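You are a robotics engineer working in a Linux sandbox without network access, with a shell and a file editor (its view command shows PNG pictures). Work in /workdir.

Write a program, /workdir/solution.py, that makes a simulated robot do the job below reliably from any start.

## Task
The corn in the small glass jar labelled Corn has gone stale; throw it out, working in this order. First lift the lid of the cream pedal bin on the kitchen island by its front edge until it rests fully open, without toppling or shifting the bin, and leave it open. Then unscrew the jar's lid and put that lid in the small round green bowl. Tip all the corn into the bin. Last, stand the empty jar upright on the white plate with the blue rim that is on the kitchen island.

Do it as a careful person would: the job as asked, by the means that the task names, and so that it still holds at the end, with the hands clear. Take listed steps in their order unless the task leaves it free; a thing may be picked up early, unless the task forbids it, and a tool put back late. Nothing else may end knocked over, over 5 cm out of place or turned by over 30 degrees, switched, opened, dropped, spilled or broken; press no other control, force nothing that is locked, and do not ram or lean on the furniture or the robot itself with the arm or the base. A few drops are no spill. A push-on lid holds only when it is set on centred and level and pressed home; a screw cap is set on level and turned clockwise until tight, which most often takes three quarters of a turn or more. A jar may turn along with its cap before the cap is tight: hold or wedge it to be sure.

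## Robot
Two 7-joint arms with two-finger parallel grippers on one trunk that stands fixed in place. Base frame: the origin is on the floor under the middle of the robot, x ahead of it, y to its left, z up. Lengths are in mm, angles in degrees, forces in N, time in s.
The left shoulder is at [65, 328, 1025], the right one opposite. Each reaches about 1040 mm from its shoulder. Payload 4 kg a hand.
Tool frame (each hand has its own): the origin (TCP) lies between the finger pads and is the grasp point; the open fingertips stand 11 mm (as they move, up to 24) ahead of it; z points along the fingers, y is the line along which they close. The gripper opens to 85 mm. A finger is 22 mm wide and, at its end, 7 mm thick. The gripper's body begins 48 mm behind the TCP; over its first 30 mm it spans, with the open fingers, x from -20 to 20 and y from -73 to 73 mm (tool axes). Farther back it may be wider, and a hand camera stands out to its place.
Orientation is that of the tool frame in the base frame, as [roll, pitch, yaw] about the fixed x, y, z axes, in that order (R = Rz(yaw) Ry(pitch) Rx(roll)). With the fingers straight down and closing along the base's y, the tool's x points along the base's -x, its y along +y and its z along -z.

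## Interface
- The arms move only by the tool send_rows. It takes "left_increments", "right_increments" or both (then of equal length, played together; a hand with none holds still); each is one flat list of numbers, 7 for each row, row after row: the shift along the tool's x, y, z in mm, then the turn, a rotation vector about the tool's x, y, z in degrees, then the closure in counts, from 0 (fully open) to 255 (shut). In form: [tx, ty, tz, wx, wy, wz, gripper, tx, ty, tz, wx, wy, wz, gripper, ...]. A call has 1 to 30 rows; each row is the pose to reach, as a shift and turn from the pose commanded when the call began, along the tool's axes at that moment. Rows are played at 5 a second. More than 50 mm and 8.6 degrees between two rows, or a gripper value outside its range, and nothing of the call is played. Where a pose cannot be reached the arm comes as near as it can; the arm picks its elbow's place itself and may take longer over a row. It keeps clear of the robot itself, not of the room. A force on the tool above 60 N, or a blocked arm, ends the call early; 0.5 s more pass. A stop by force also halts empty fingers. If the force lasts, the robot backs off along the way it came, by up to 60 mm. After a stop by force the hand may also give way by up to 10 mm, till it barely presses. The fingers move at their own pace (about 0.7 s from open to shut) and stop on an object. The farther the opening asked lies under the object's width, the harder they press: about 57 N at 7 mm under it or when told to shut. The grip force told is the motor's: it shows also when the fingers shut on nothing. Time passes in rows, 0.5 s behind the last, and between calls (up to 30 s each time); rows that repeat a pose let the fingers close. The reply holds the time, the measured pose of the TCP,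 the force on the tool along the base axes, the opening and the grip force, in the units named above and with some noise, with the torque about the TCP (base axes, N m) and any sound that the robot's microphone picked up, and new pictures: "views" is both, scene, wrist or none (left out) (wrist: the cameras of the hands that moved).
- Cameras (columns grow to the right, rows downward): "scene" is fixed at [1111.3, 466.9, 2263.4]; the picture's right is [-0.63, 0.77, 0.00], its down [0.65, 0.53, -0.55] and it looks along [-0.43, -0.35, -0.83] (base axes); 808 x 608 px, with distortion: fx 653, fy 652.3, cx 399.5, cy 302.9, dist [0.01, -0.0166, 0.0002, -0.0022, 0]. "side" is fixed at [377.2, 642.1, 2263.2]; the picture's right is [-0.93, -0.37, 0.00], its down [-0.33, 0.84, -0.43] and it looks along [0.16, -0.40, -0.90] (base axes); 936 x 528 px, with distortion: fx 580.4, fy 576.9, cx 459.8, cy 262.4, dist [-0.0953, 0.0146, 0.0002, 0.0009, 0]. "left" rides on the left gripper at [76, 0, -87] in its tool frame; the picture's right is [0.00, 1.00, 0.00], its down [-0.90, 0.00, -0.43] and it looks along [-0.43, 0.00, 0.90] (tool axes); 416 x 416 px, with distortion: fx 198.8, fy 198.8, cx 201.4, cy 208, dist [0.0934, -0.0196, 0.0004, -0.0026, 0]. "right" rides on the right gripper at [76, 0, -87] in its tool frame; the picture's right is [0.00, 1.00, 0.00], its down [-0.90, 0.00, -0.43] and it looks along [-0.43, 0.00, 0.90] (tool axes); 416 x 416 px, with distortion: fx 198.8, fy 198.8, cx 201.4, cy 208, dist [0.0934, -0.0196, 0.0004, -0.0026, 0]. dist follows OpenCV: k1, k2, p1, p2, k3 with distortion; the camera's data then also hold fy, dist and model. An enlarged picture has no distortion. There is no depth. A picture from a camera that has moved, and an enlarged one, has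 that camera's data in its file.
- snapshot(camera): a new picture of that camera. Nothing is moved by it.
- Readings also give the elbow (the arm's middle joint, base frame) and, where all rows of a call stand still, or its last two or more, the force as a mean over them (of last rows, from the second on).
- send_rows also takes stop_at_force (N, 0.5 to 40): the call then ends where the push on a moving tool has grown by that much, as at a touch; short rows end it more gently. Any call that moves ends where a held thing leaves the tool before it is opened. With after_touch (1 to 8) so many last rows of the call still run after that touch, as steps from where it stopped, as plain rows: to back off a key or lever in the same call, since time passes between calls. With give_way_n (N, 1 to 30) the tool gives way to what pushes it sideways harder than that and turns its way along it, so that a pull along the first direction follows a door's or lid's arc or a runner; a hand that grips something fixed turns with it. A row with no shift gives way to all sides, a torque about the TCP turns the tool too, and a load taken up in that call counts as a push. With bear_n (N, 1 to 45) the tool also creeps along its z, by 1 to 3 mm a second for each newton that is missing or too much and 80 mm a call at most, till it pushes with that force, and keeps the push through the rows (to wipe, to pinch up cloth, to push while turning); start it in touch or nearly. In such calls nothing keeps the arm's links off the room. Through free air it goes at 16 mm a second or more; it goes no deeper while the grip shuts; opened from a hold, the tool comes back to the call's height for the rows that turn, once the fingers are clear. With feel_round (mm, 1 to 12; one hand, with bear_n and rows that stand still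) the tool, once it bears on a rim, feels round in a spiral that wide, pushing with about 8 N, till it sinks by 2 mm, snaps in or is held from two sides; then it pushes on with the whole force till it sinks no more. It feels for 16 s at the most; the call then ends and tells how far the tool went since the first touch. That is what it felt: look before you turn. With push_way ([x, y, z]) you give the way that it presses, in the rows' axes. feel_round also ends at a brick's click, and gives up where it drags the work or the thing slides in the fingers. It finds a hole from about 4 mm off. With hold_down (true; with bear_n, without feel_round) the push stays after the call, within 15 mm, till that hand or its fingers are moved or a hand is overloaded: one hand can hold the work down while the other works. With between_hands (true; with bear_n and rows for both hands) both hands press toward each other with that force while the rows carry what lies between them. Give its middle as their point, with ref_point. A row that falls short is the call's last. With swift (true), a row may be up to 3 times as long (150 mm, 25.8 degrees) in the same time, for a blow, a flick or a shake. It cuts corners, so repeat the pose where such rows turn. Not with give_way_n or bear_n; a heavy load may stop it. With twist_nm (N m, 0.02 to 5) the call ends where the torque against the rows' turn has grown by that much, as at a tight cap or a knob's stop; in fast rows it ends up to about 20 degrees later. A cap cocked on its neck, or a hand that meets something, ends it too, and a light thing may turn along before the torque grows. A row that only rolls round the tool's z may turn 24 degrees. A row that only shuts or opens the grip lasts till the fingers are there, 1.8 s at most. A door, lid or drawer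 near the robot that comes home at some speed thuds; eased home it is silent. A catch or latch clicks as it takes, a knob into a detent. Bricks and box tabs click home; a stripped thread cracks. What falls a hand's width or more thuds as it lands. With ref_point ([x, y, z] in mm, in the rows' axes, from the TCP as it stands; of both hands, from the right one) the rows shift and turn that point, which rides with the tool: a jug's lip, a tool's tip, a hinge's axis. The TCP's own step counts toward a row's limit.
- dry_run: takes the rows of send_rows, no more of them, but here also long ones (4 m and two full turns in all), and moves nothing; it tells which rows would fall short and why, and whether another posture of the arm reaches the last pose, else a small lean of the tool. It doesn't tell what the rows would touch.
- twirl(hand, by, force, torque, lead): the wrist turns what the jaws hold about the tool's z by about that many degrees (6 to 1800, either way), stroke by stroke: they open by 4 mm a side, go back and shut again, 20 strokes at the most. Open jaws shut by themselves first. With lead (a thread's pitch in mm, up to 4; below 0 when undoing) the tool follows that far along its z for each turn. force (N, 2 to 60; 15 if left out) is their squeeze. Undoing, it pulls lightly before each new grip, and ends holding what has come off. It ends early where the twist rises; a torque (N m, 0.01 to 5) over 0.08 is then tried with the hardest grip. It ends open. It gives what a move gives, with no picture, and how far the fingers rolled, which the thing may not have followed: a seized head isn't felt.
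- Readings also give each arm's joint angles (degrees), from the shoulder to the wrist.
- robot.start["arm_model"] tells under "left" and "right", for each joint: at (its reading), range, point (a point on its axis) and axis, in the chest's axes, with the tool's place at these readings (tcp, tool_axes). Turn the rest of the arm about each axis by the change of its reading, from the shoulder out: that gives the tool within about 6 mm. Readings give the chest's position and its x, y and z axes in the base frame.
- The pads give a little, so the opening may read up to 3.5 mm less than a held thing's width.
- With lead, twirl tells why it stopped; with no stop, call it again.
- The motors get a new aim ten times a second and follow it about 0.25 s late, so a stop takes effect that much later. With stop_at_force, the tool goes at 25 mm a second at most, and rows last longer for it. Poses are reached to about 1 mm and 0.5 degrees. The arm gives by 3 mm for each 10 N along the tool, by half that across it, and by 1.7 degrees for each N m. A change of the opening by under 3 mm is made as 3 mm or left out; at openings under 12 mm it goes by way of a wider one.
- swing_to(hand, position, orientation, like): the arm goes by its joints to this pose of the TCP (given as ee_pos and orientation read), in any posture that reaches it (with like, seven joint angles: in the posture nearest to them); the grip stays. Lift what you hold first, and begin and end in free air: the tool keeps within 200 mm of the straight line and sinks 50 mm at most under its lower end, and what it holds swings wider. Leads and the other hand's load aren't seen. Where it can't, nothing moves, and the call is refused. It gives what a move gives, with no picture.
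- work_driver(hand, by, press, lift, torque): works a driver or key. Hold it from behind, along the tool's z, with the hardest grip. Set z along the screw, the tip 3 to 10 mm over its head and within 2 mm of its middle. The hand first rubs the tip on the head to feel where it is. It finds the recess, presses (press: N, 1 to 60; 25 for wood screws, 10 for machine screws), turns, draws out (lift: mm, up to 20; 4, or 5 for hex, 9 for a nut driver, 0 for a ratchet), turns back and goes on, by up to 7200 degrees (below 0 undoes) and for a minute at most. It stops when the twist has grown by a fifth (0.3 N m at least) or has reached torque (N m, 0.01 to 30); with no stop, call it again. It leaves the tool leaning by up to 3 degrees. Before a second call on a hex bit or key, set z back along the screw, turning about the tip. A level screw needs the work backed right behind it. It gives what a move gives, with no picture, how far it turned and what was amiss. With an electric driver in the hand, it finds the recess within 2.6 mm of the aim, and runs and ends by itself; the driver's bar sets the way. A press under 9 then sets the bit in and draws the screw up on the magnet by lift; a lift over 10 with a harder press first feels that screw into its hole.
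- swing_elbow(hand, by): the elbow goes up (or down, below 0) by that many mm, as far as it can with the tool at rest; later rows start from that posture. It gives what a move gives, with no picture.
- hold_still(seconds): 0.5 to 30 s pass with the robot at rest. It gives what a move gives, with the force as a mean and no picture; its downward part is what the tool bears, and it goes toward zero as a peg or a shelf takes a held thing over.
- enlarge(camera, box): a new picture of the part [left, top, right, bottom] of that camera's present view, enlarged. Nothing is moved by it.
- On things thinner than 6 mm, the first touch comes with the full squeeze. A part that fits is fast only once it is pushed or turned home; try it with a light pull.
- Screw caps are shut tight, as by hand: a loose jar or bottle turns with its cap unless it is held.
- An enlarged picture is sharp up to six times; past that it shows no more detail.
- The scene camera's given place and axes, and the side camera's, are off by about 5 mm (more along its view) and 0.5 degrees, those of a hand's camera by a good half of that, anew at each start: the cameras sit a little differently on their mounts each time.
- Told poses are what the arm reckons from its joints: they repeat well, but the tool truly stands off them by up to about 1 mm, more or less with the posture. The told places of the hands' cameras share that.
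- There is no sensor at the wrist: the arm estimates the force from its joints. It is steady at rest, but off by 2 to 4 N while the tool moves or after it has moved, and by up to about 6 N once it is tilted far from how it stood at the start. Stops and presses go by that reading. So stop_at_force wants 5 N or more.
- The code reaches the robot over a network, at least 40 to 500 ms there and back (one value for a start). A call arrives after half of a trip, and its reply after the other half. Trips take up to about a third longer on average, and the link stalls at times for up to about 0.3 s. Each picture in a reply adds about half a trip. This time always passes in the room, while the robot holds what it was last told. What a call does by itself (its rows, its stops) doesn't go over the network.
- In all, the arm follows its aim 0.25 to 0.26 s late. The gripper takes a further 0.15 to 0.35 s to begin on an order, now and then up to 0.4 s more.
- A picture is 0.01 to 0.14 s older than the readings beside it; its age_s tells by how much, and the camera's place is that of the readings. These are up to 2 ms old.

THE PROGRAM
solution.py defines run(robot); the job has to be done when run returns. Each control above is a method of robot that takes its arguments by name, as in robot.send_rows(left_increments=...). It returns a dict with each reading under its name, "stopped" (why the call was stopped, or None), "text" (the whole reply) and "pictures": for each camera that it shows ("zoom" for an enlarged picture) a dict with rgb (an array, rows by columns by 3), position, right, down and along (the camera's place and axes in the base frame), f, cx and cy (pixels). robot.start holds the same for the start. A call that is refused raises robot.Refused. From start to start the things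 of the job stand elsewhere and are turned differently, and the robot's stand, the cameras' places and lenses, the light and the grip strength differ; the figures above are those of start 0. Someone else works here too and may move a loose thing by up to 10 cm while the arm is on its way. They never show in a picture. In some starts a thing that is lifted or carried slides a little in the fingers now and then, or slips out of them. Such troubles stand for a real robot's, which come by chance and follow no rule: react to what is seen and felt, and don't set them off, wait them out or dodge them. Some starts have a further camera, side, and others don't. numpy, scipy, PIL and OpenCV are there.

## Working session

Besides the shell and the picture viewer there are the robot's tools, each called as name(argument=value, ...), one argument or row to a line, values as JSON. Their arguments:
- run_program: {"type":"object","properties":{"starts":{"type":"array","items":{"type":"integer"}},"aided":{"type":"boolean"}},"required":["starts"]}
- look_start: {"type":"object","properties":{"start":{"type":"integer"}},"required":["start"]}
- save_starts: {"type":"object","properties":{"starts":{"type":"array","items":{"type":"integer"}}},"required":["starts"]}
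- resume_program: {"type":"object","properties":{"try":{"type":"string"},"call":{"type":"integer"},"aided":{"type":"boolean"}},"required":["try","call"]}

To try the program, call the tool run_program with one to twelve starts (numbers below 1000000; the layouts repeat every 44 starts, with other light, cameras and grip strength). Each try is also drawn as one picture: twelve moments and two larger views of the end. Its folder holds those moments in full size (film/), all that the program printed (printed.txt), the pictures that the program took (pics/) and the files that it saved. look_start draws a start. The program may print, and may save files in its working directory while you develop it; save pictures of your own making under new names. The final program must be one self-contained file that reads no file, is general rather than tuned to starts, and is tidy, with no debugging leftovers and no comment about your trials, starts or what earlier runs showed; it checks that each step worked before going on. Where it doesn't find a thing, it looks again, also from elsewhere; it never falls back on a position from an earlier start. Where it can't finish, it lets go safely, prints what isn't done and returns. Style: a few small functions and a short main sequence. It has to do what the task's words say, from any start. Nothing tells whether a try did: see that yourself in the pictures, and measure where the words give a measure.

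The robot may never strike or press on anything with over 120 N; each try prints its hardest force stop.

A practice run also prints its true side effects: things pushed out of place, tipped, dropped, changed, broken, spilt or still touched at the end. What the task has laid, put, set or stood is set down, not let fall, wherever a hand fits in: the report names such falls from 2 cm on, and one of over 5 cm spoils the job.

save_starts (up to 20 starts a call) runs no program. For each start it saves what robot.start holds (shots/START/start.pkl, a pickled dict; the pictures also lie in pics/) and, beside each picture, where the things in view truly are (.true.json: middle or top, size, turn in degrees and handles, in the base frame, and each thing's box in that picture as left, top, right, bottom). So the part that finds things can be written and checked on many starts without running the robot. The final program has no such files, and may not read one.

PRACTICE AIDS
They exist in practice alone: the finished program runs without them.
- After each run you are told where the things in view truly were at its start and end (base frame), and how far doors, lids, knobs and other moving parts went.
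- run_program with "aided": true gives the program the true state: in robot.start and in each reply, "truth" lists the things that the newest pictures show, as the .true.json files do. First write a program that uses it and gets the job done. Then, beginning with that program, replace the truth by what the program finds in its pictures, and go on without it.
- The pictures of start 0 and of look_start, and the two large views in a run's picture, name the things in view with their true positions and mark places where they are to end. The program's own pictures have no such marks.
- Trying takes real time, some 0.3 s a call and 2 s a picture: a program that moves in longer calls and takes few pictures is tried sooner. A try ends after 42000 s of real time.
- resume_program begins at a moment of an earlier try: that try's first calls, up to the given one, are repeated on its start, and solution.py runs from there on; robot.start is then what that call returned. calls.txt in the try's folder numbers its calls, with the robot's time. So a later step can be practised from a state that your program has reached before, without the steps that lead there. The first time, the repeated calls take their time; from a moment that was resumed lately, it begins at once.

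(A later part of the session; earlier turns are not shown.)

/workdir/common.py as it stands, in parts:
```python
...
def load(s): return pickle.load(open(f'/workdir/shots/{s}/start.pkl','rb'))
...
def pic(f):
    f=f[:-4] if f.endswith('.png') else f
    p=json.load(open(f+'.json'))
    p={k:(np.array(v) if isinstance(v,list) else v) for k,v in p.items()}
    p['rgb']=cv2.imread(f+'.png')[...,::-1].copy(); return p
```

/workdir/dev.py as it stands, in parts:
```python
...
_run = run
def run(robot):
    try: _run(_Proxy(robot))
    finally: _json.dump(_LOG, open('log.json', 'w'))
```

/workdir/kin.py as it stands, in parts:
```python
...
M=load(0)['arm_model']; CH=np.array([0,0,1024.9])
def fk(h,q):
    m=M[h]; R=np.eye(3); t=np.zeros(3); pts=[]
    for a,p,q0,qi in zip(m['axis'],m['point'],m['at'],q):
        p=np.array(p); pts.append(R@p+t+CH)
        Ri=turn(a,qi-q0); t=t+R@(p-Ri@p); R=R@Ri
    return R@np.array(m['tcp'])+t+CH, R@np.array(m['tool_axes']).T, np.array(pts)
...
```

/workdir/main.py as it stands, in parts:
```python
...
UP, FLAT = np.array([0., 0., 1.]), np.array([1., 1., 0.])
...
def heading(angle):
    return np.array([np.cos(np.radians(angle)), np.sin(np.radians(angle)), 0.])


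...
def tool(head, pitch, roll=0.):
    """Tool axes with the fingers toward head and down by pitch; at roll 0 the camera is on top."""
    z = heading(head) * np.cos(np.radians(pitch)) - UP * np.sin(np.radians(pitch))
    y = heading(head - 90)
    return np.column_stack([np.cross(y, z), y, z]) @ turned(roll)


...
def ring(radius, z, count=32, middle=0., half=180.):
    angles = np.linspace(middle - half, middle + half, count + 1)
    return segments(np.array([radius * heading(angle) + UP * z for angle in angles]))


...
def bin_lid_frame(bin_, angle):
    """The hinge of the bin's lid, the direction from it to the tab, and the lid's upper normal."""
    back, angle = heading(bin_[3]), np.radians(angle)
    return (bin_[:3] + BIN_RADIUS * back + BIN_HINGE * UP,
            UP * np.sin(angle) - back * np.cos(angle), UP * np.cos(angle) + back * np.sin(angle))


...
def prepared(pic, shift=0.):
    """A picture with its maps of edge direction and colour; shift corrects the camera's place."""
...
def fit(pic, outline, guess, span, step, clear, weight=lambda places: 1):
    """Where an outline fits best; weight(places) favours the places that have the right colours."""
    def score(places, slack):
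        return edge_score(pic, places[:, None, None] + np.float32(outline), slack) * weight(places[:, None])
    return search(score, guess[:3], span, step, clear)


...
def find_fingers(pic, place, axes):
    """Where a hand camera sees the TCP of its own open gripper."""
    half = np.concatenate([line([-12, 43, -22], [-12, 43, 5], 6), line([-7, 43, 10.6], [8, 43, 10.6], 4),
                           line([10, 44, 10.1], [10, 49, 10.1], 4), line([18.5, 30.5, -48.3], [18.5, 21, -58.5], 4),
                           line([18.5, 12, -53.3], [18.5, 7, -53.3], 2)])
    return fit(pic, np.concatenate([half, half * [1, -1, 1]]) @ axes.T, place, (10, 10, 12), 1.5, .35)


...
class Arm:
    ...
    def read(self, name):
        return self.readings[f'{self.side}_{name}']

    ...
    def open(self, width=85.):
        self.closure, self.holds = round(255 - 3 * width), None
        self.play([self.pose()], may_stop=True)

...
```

```bash
cd /workdir && cat common.py; grep -h -B1 -A3 "find_bowl cam" runs/017_start32/dev.txt | head -30 | cut -c1-200; grep -h "find_open_bin" runs/017_*/dev.txt | cut -c1-200
```

```text
import pickle,json,glob,os,numpy as np,cv2
def load(s): return pickle.load(open(f'/workdir/shots/{s}/start.pkl','rb'))
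def truth(s):
    T={}
    for f in glob.glob(f'/workdir/shots/{s}/pics/*.true.json'):
        for t in json.load(open(f))['things']:
            if t['name']!='lid': T[t['name']]=t
    return T
def starts(): return sorted(int(os.path.basename(p)) for p in glob.glob('/workdir/shots/*'))
def montage(ims,cols,size,labels=None):
    out=[]
    for i,im in enumerate(ims):
        im=cv2.resize(im,size,interpolation=cv2.INTER_AREA if im.shape[1]>size[0] else cv2.INTER_CUBIC).copy()
        if labels: cv2.putText(im,str(labels[i]),(4,18),0,0.6,(255,255,0),2)
        out.append(im)
    while len(out)%cols: out.append(np.zeros_like(out[0]))
    return np.vstack([np.hstack(out[i:i+cols]) for i in range(0,len(out),cols)])
def save(n,im): cv2.imwrite(n,im[...,::-1] if im.ndim==3 else im)
def pic(f):
    f=f[:-4] if f.endswith('.png') else f
    p=json.load(open(f+'.json'))
    p={k:(np.array(v) if isinstance(v,list) else v) for k,v in p.items()}
    p['rgb']=cv2.imread(f+'.png')[...,::-1].copy(); return p
17 unscrew/take_jar/seek/views/move 33.2 l [399.6, 574.9, 1229.7] op 85.1 q [86, -43, 55, 74, 50, 106, 162] 
     SEE find_bowl cam [ 298  559 1283] -> [385.3 380.8 940. ] err [ 0.3 -3.2  0. ] score [0.99] 0.13s
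19 unscrew/take_jar/seek/views/move 35.2 l [470.7, 625.7, 1229.7] op 85.1 q [99, -44, 68, 59, 57, 107, 171] 
     SEE find_bowl cam [ 368  608 1284] -> [588.8 488.9 940. ] err [203.8 104.9   0. ] score [0.7] 0.15s
21 unscrew/take_jar/seek/views/move 37.6 l [369.5, 494.5, 1259.9] op 85.1 q [84, -39, 45, 76, 43, 109, 161] 
     SEE find_bowl cam [ 266  495 1313] -> [385.3 380.2 940. ] err [ 0.3 -3.8  0. ] score [1.81] 0.14s
23 unscrew/take_jar/swing 48.2 r [327.9, 136.2, 1071.6] op 85.1 q [19, 36, -30, 142, 31, -76, 11] 
24 unscrew/take_jar/seek/views/move 49.6 l [400.2, 575.4, 1230.1] op 85.1 q [86, -43, 55, 74, 50, 106, 162] 
     SEE find_corn_jar cam [ 298  558 1284] -> [618.2 635.9 940. ] err [-0.8 -4.1  0. ] score [1.18] 0.22s
--
50 lid_to_bowl/close_in/move 106.9 l [384.7, 380.1, 1140.2] op 63.7 q [49, 1, 60, 89, -1, 90, -109] 
     SEE find_bowl cam [ 347  449 1226] -> [383.4 380.8 940. ] err [-1.6 -3.2  0. ] score [1.33] 0.05s
52 lid_to_bowl/close_in/move 109.3 l [383.7, 381.1, 1023.9] op 63.7 q [48, 6, 64, 108, -6, 70, -102] 
     SEE find_bowl cam [ 346  450 1110] -> [385.  382.1 940. ] err [ 0.  -1.9  0. ] score [0.85] 0.04s
54 lid_to_bowl/close_in/move 112.1 l [384.7, 381.6, 985.5] op 63.7 q [44, 10, 63, 112, -10, 63, -97] 
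     SEE find_bowl cam [ 346  451 1071] -> [385.3 383.6 940. ] err [ 0.3 -0.4  0. ] score [1.27] 0.05s
56 lid_to_bowl/lower/shift/move 114.8 l [385.3, 381.8, 965.3] op 63.7 q [42, 13, 62, 115, -13, 60, -94] stopped in row 8 (left hand): the force on the tool changed 
57 lid_to_bowl/open 116.1 l [385.2, 381.9, 965.8] op 73.9 q [42, 13, 62, 115, -13, 60, -95] 
58 lid_to_bowl/rise_to/shift/move 117.6 l [385.0, 381.1, 1089.1] op 74.2 q [49, 2, 62, 98, -2, 82, -108] 
--
62 lid_to_bowl/seek/views/move 121.2 l [385.2, 381.5, 1090.2] op 85.1 q [49, 2, 61, 97, -1, 82, -108] 
     SEE find_bowl cam [ 347  450 1176] -> [383.8 380.8 940. ] err [-1.2 -2.2  0. ] score [1.67] 0.05s
64 lid_to_bowl/rise_to/shift/move 122.7 l [385.2, 380.5, 1150.2] op 85.1 q [49, 1, 60, 87, 0, 92, -109] 
65 lid_to_bowl/move 124.0 l [329.8, 450.5, 1149.9] op 85.1 q [49, -10, 62, 91, 8, 93, -106] 
66 pour/seek/views/move 125.0 r [524.3, 139.0, 1420.9] op 74.9 q [45, 5, 0, 89, 11, -4, -11] 
     SEE find_open_bin cam [ 448 -164 1494] -> [665.8 -69.9 940.   46. ] err [0.8 1.1 0.  1. ] score [1.61] 0.02s
     SEE find_open_bin cam [ 581 -112 1460] -> [665.4 -72.9 940.   46. ] err [ 0.4 -1.9  0.   1. ] score [1.13] 0.03s
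     SEE find_open_bin cam [ 462 -114 1495] -> [665.1   1.5 940.   46.1] err [0.1 1.5 0.  1.1] score [1.73] 0.03s
     SEE find_open_bin cam [ 587  -47 1460] -> [ 6.666e+02 -7.000e-01  9.400e+02  4.610e+01] err [ 1.6 -0.7  0.   1.1] score [1.55] 0.03s
     SEE find_open_bin cam [ 520   82 1501] -> [699.8 250.7 940.   45. ] err [-0.2  3.7  0.  -0. ] score [2.08] 0.03s
     SEE find_open_bin cam [ 625  182 1465] -> [699.  249.2 940.   45. ] err [-1.   2.2  0.  -0. ] score [2.02] 0.03s
     SEE find_open_bin cam [ 457   62 1500] -> [630.5 231.1 940.   43.5] err [-2.5  0.1  0.   0.5] score [1.93] 0.02s
     SEE find_open_bin cam [ 558  161 1463] -> [633.8 232.6 940.   43.5] err [0.8 1.6 0.  0.5] score [1.69] 0.03s
     SEE find_open_bin cam [ 463   81 1501] -> [630.5 250.8 940.   44.7] err [ 1.5  2.8  0.  -0.3] score [2.05] 0.02s
     SEE find_open_bin cam [ 562  185 1464] -> [630.1 250.4 940.   44.7] err [ 1.1  2.4  0.  -0.3] score [2.14] 0.04s
     SEE find_open_bin cam [ 484   51 1497] -> [663.  213.3 940.   45.3] err [-2.   1.3  0.   0.3] score [1.11] 0.02s
     SEE find_open_bin cam [ 588  146 1461] -> [659.6 193.1 940.   45.3] err [ -5.4 -18.9   0.    0.3] score [1.12] 0.03s
     SEE find_open_bin cam [ 498  113 1497] -> [662.  282.9 940.   45.5] err [-3.  -0.1  0.   0.5] score [1.8] 0.02s
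     SEE find_open_bin cam [ 593  214 1461] -> [663.8 281.  940.   45.5] err [-1.2 -2.   0.   0.5] score [2.19] 0.02s
```

```bash
cd /workdir && cat > k4.py <<'E'
from kin import *
np.set_printoptions(precision=0,suppress=True,linewidth=200)
print(M['right']['range'])
def path(a,b,n=12,show=True):
    a,b=np.array(a,float),np.array(b,float)
    pa,pb=fk('right',a)[0],fk('right',b)[0]; worst=0
    for t in np.linspace(0,1,n+1):
        p,R,pts=fk('right',a+(b-a)*t)
        s=np.clip((p-pa)@(pb-pa)/((pb-pa)@(pb-pa)+1e-9),0,1); d=np.linalg.norm(p-pa-s*(pb-pa)); worst=max(worst,d)
        if show: print(round(t,2),'tcp',p,'z',(R[:,2]*100),'dev',round(d),'elbow',pts[3],'wrist',pts[5])
    return worst
if __name__=='__main__':
    path([117,-42,60,93,37,107,128],[19,36,-30,142,30,-76,11])
E
python3 k4.py
```

```text
[[-175.0, 175.0], [-126.0, 126.0], [-175.0, 175.0], [2.0, 145.0], [-175.0, 175.0], [-117.0, 117.0], [-175.0, 175.0]]
0.0 tcp [ 372. -332. 1128.] z [  -0.    1. -100.] dev 0 elbow [ 194. -573. 1341.] wrist [ 373. -334. 1438.]
0.08 tcp [ 391. -275. 1153.] z [ 24.  10. -97.] dev 40 elbow [ 145. -555. 1370.] wrist [ 317. -305. 1452.]
0.17 tcp [ 406. -211. 1176.] z [ 43.  17. -88.] dev 76 elbow [ 104. -525. 1395.] wrist [ 272. -265. 1450.]
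0.25 tcp [ 414. -143. 1188.] z [ 56.  25. -79.] dev 102 elbow [  74. -487. 1415.] wrist [ 242. -222. 1432.]
0.33 tcp [ 417.  -73. 1184.] z [ 62.  34. -70.] dev 110 elbow [  55. -443. 1430.] wrist [ 225. -180. 1402.]
0.42 tcp [ 413.   -7. 1162.] z [ 63.  44. -64.] dev 102 elbow [  50. -397. 1440.] wrist [ 219. -144. 1361.]
0.5 tcp [ 403.   50. 1127.] z [ 58.  54. -61.] dev 80 elbow [  58. -351. 1445.] wrist [ 223. -118. 1314.]
0.58 tcp [ 387.   96. 1085.] z [ 50.  64. -58.] dev 55 elbow [  78. -310. 1445.] wrist [ 231. -103. 1264.]
0.67 tcp [ 366.  129. 1048.] z [ 41.  74. -54.] dev 42 elbow [ 110. -276. 1439.] wrist [ 241. -100. 1214.]
0.75 tcp [ 345.  149. 1023.] z [ 31.  83. -47.] dev 50 elbow [ 150. -252. 1429.] wrist [ 248. -106. 1168.]
0.83 tcp [ 327.  159. 1018.] z [ 24.  90. -35.] dev 56 elbow [ 196. -240. 1413.] wrist [ 252. -121. 1127.]
0.92 tcp [ 320.  155. 1034.] z [ 22.  96. -20.] dev 41 elbow [ 245. -242. 1392.] wrist [ 252. -141. 1095.]
1.0 tcp [ 330.  135. 1068.] z [26. 96. -1.] dev 0 elbow [ 293. -256. 1367.] wrist [ 248. -164. 1070.]
```

```bash
cd /workdir && cat > k5.py <<'E'
from k4 import *
a=np.array([117,-42,60,93,37,107,128.])
W=np.array([380,330,1072.])-200*heading(75)
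for pitch in (0,15,25,35):
  for dz in (0,30):
    for back in (0,60):
      p=W+dz*UP-back*heading(90)+0*heading(0)
      for like in ([30,41,-20,131,15,-67,17],):
        q,e=ik('right',p,tool(75,pitch),np.array(like,float))
        zs=[fk('right',a+(q-a)*t)[0] for t in np.linspace(0,1,40)]
        print(pitch,dz,back,q,round(e,1),'dip',round(min(p[2],1128)-min(z[2] for z in zs)),'maxx',round(max(z[0] for z in zs)),'dev',round(path(a,q,20,False)))
E
python3 k5.py; grep -h -B2 swing runs/017_*/dev.txt | grep -v SEE | cut -d' ' -f1-4 | paste - - -
```

```text
[[-175.0, 175.0], [-126.0, 126.0], [-175.0, 175.0], [2.0, 145.0], [-175.0, 175.0], [-117.0, 117.0], [-175.0, 175.0]]
0 0 0 [ 22.  35. -26. 142.  31. -77.   9.] 0.0 dip 44 maxx 420 dev 113
0 0 60 [-18.  66. -80. 145.  15. -52.  57.] 10.2 dip 220 maxx 372 dev 237
0 30 0 [ 21.  28. -27. 140.  31. -72.   3.] 0.0 dip 37 maxx 420 dev 107
0 30 60 [-20.  52. -78. 145.  19. -52.  41.] 3.7 dip 196 maxx 376 dev 201
15 0 0 [ 20.  18. -28. 136.  35. -47.  -9.] 0.0 dip 10 maxx 419 dev 121
15 0 60 [ 15.  14. -20. 142.  50. -54. -17.] 0.0 dip 10 maxx 453 dev 142
15 30 0 [ 20.  13. -27. 133.  41. -42. -18.] 0.0 dip 5 maxx 429 dev 129
15 30 60 [ 17.   7. -16. 139.  56. -51. -27.] 0.0 dip 2 maxx 463 dev 155
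25 0 0 [ 16.  12. -33. 128.  49. -28. -28.] 0.0 dip 0 maxx 433 dev 150
25 0 60 [ 19.   6. -16. 135.  66. -38. -39.] 0.0 dip 0 maxx 472 dev 180
25 30 0 [ 22.   7. -25. 125.  63. -27. -45.] 0.0 dip 0 maxx 457 dev 181
25 30 60 [ 22.   1. -13. 131.  75. -37. -52.] 0.0 dip 0 maxx 485 dev 203
35 0 0 [ 36.   8. -13. 120.  92. -20. -75.] 0.1 dip 0 maxx 494 dev 249
35 0 60 [ 26.   2. -13. 126.  95. -29. -72.] 0.1 dip 0 maxx 502 dev 251
35 30 0 [ 40.   5.  -8. 117. 107. -22. -91.] 0.1 dip 0 maxx 512 dev 285
35 30 60 [ 23.  -1. -15. 122. 106. -31. -85.] 0.1 dip 0 maxx 510 dev 284
19 unscrew/take_jar/seek/views/move 33.7 l	21 unscrew/take_jar/swing 44.0 r	--
19 unscrew/take_jar/seek/views/move 42.9 l	21 unscrew/take_jar/swing 54.2 r	--
17 unscrew/take_jar/seek/views/move 33.0 l	19 unscrew/take_jar/swing 43.6 r	--
17 unscrew/take_jar/seek/views/move 29.4 l	19 unscrew/take_jar/swing 39.6 r	--
21 unscrew/take_jar/seek/views/move 37.6 l	23 unscrew/take_jar/swing 48.2 r	--
17 unscrew/take_jar/seek/views/move 33.1 l	19 unscrew/take_jar/swing 43.8 r	--
17 unscrew/take_jar/seek/views/move 29.2 l	19 unscrew/take_jar/swing 39.6 r	
```

```bash
cd /workdir && cat mp.py; ls runs/017_start41/pics | grep png | tr '\n' ' '; ls runs/017_start22/pics | grep png | tr '\n' ' '; grep "find_plate" runs/017_start22/dev.txt | cut -c1-150;  grep "find_plate" runs/016_start23/dev.txt | cut -c1-150
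```

```text
import sys,glob
from common import *
# usage: mp.py cols size files...
cols=int(sys.argv[1]); sz=int(sys.argv[2]); fs=sys.argv[3:]
ims=[]
for f in fs:
    im=cv2.imread(f)[...,::-1]; h,w=im.shape[:2]; m=max(h,w)
    c=np.zeros((m,m,3),np.uint8); c[:h,:w]=im; ims.append(c)
save('/workdir/v/m.png',montage(ims,cols,(sz,sz),['/'.join(f.split('/')[-3::2])[:-4] for f in fs]))
000_left.png 000_right.png 000_scene.png 000_side.png 001_scene.png 003_scene.png 006_left.png 009_left.png 020_left.png 022_left.png 026_left.png 028_left.png 031_left.png 033_left.png 043_left.png 045_left.png 048_left.png 050_left.png 056_left.png 065_left.png 066_right.png 076_left.png 078_left.png 081_left.png 088_left.png 090_left.png 095_right.png 098_right.png 104_right.png 105_right.png 107_right.png 109_right.png 112_right.png 114_right.png 120_right.png 122_right.png 000_left.png 000_right.png 000_scene.png 000_side.png 001_scene.png 003_scene.png 007_left.png 009_left.png 012_left.png 023_left.png 025_left.png 029_left.png 031_left.png 034_left.png 036_left.png 042_left.png 050_left.png 051_right.png 062_left.png 065_left.png 067_left.png 074_left.png 076_left.png 081_right.png 085_right.png 090_right.png 091_right.png 094_right.png 096_right.png 098_right.png 101_right.png 107_right.png 109_right.png      SEE find_plate cam [ 259 -308 2321] -> [ 901.  -350.4  940. ] err [-7.  11.6  0. ] score [2.5] 0.31s
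     SEE find_plate cam [ 620 -342 1147] -> [ 905.8 -361.7  940. ] err [-2.2  0.3  0. ] score [1.11] 0.04s
     SEE find_plate cam [ 723 -356 1122] -> [ 907.3 -364.4  940. ] err [-0.7 -2.4  0. ] score [1.29] 0.05s
     SEE find_plate cam [ 825 -361 1116] -> [ 904.8 -362.7  940. ] err [-3.2 -0.7  0. ] score [0.57] 0.05s
     SEE find_plate cam [ 675 -353 1184] -> [ 905.8 -363.9  940. ] err [-2.2 -1.9  0. ] score [2.24] 0.05s
     SEE find_plate cam [ 910  657 2143] -> [ 963.6 -236.8  940. ] err [-2.4  8.2  0. ] score [2.38] 0.25s
     SEE find_plate cam [ 686 -265 1151] -> [ 967.3 -243.8  940. ] err [1.3 1.2 0. ] score [1.31] 0.05s
     SEE find_plate cam [ 790 -261 1128] -> [ 968.3 -244.5  940. ] err [2.3 0.5 0. ] score [1.4] 0.06s
     SEE find_plate cam [ 889 -252 1121] -> [ 962.1 -240.   940. ] err [-3.9  5.   0. ] score [0.56] 0.04s
     SEE find_plate cam [ 740 -267 1189] -> [ 968.3 -245.   940. ] err [ 2.3 -0.   0. ] score [2.26] 0.05s
```

```bash
cd /workdir && python3 mp.py 4 360 runs/017_start41/pics/{095,098,104}_right.png runs/017_start22/pics/{096,098,101,107}_right.png runs/017_start22/pics/085_right.png
```

```text
(no output)
```

View /workdir/v/m.png

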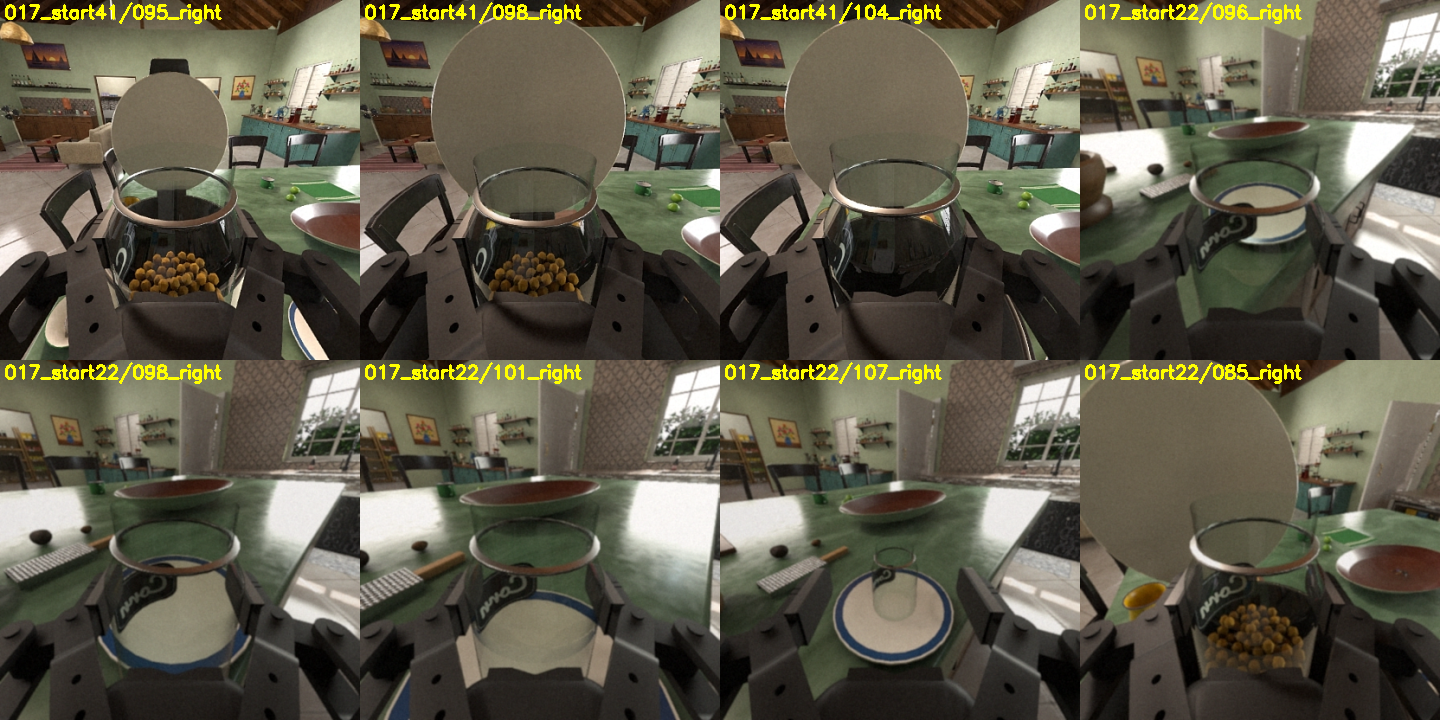

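```bash
cd /workdir && cat runlib.py; cat > rl2.py <<'E'
"""pictures of dev runs with their call stack, calibrated, and the truth known at that time"""
import json,glob,os,numpy as np
from common import pic,save,montage
import main as M
from scipy.spatial.transform import Rotation
def run_pics(d,want=lambda st:True):
    log=json.load(open(d+'/log.json')); T={}
    files=sorted(f for f in glob.glob(d+'/pics/*.png') if not os.path.basename(f).startswith('000'))
    mount={}
    for side in('left','right'):
        e=log[0]; place=np.array(e[side+'_ee_pos']); axes=Rotation.from_euler('xyz',e[side+'_orientation'],True).as_matrix()
        seen,c=M.find_fingers(M.prepared(pic(d+f'/pics/000_{side}')),place,axes); mount[side]=axes.T@(place-seen)*(c>=1)
    k=0
    for e in log:
        tr=e.get('truth') or []
        for t in (tr['things'] if isinstance(tr,dict) else tr): T[t['name']]=t
        for cam in e['pics']:
            f=files[k]; k+=1
            assert f.endswith(cam+'.png'),(f,cam)
            if not want(e['stack']): continue
            sh=0.
            if cam in mount: sh=Rotation.from_euler('xyz',e[cam+'_orientation'],True).as_matrix()@mount[cam]
            yield f,e,M.prepared(pic(f),sh),dict(T)
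def true(T,name):
    t=T[name]; return np.array([*t['centre'][:2],t['foot_top_z'][0],t['yaw']+90])
E
cat > t15.py <<'E'
from rl2 import *
np.set_printoptions(precision=0,suppress=True,linewidth=200)
def outline(b,r,off,angle=94):
    hinge,out,normal=M.bin_lid_frame(b,angle)
    return hinge+M.BIN_RADIUS*out+M.ring(r,off,40)@np.array([out,np.cross(normal,out),normal])-b[:3]
P=[]
for d in sorted(glob.glob('runs/01[67]_*')):
    for f,e,p,T in run_pics(d,lambda st:st[0]=='pour' and 'seek' in st): P.append((f,p,true(T,'pedal bin')))
for r,off in((124,-2),(126,-2),(126,2),(124,4),(125,0),(126,6)):
    res=[M.fit(p,outline(b,r,off),b+[3,-2,0,0],(130,130,0),6,.3) for f,p,b in P]
    E=np.array([x[0]-b[:3] for x,(f,p,b) in zip(res,P)]); C=np.array([x[1] for x in res])
    print(r,off,'maxerr',np.abs(E).max(0),'mean',E.mean(0),'clar',np.sort(C)[:5].round(2).tolist(),C.mean().round(2))
E
python3 t15.py
```

```text
from common import *
from lib_see import *
from scipy.spatial.transform import Rotation as Rot
np.set_printoptions(precision=2,suppress=True,linewidth=200)
def _model(segs):
    o=np.concatenate([line(a,b,n) for a,b,n in segs]); return np.concatenate([o,o*[1,-1,1]])
FING=_model([([-12,43,-22],[-12,43,5],6),([-7,43,10.6],[8,43,10.6],4),([10,44,10.1],[10,49,10.1],4),([18.5,30.5,-48.3],[18.5,21,-58.5],4),([18.5,12,-53.3],[18.5,7,-53.3],2)])
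def rot(r,h): return Rot.from_euler('xyz',r[h+'_orientation'],degrees=True).as_matrix()
def calib(S,h):
    P=np.array(S[h+'_ee_pos']);R=rot(S,h)
    d,sc=fit([S['pictures'][h]],FING@R.T,P,[9,9,12],1.5,.2)
    return R.T@(P-d)
def runpics(d):
    """list of (tag, cam, pic, truth, reading)"""
    s=int(d.split('start')[-1]); S=load(s); off={h:calib(S,h) for h in('left','right')}
    L=json.load(open(d+'/log.json')); fs=sorted(glob.glob(d+'/pics/*.png'))
    fs=[f for f in fs if not os.path.basename(f).startswith('000')]
    out=[];i=0;last=None
    for l in L:
        if 'left_ee_pos' in l: last=l
        for c in l['pics']:
            f=fs[i];i+=1; assert f.endswith(c+'.png'),(f,c)
            p=pic(f)
            if c in off: p['position']=p['position']+rot(last,c)@off[c]
            p['file']=f
            out.append((l['tag'],c,p,{t['name']:t for t in l['truth']},last))
    return out,truth(s)
RUNS=[f'runs/012_start{s}' for s in(4,5,7,8,9,10,15,22)]
def allruns():
    f='/tmp/allruns.pkl'
    if not os.path.exists(f): pickle.dump([runpics(d) for d in RUNS],open(f,'wb'))
    return pickle.load(open(f,'rb'))Traceback (most recent call last):
  File "/workdir/t15.py", line 8, in <module>
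    for f,e,p,T in run_pics(d,lambda st:st[0]=='pour' and 'seek' in st): P.append((f,p,true(T,'pedal bin')))
                   ~~~~~~~~^^^^^^^^^^^^^^^^^^^^^^^^^^^^^^^^^^^^^^^^^^^^
  File "/workdir/rl2.py", line 11, in run_pics
    e=log[0]; place=np.array(e[side+'_ee_pos']); axes=Rotation.from_euler('xyz',e[side+'_orientation'],True).as_matrix()
                             ~^^^^^^^^^^^^^^^^
KeyError: 'left_ee_pos'
```

```bash
cd /workdir && python3 - <<'E'
s=open('rl2.py').read()
s=s.replace("from common import pic,save,montage","from common import pic,save,montage,load")
s=s.replace("    mount={}\n","    mount={}; last=json.load(open(d+'/start.json')) if os.path.exists(d+'/start.json') else dict(load(int(d.split('start')[-1])))\n")
s=s.replace("e=log[0]; place","e=last; place")
s=s.replace("        tr=e.get","        last.update({k:v for k,v in e.items() if k.startswith(('left_','right_'))}); e=dict(last,**e)\n        tr=e.get")
open('rl2.py','w').write(s)
s=open('dev.py').read()
s=s.replace("    try: _run(","    _json.dump({k: v for k, v in robot.start.items() if k.startswith(('left_', 'right_'))}, open('start.json', 'w'))\n    try: _run(")
open('dev.py','w').write(s)
E
python3 t15.py
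```

```text
124 -2 maxerr [ 6. 18.  0.] mean [-1.  1.  0.] clar [1.100000023841858, 1.1100000143051147, 1.1100000143051147, 1.5800000429153442, 1.600000023841858] 1.73
126 -2 maxerr [ 6. 16.  0.] mean [2. 4. 0.] clar [0.9100000262260437, 1.0499999523162842, 1.1200000047683716, 1.350000023841858, 1.3700000047683716] 1.6
126 2 maxerr [ 6. 18.  0.] mean [-1.  1.  0.] clar [0.949999988079071, 1.0700000524520874, 1.1299999952316284, 1.399999976158142, 1.4700000286102295] 1.65
124 4 maxerr [8. 7. 0.] mean [-5. -2.  0.] clar [1.0800000429153442, 1.190000057220459, 1.190000057220459, 1.5199999809265137, 1.5299999713897705] 1.74
125 0 maxerr [ 6. 18.  0.] mean [-1.  1.  0.] clar [1.0199999809265137, 1.090000033378601, 1.1299999952316284, 1.5099999904632568, 1.5299999713897705] 1.7
126 6 maxerr [ 9. 22.  0.] mean [-3. -2.  0.] clar [0.9900000095367432, 1.090000033378601, 1.1200000047683716, 1.4600000381469727, 1.5399999618530273] 1.68
```

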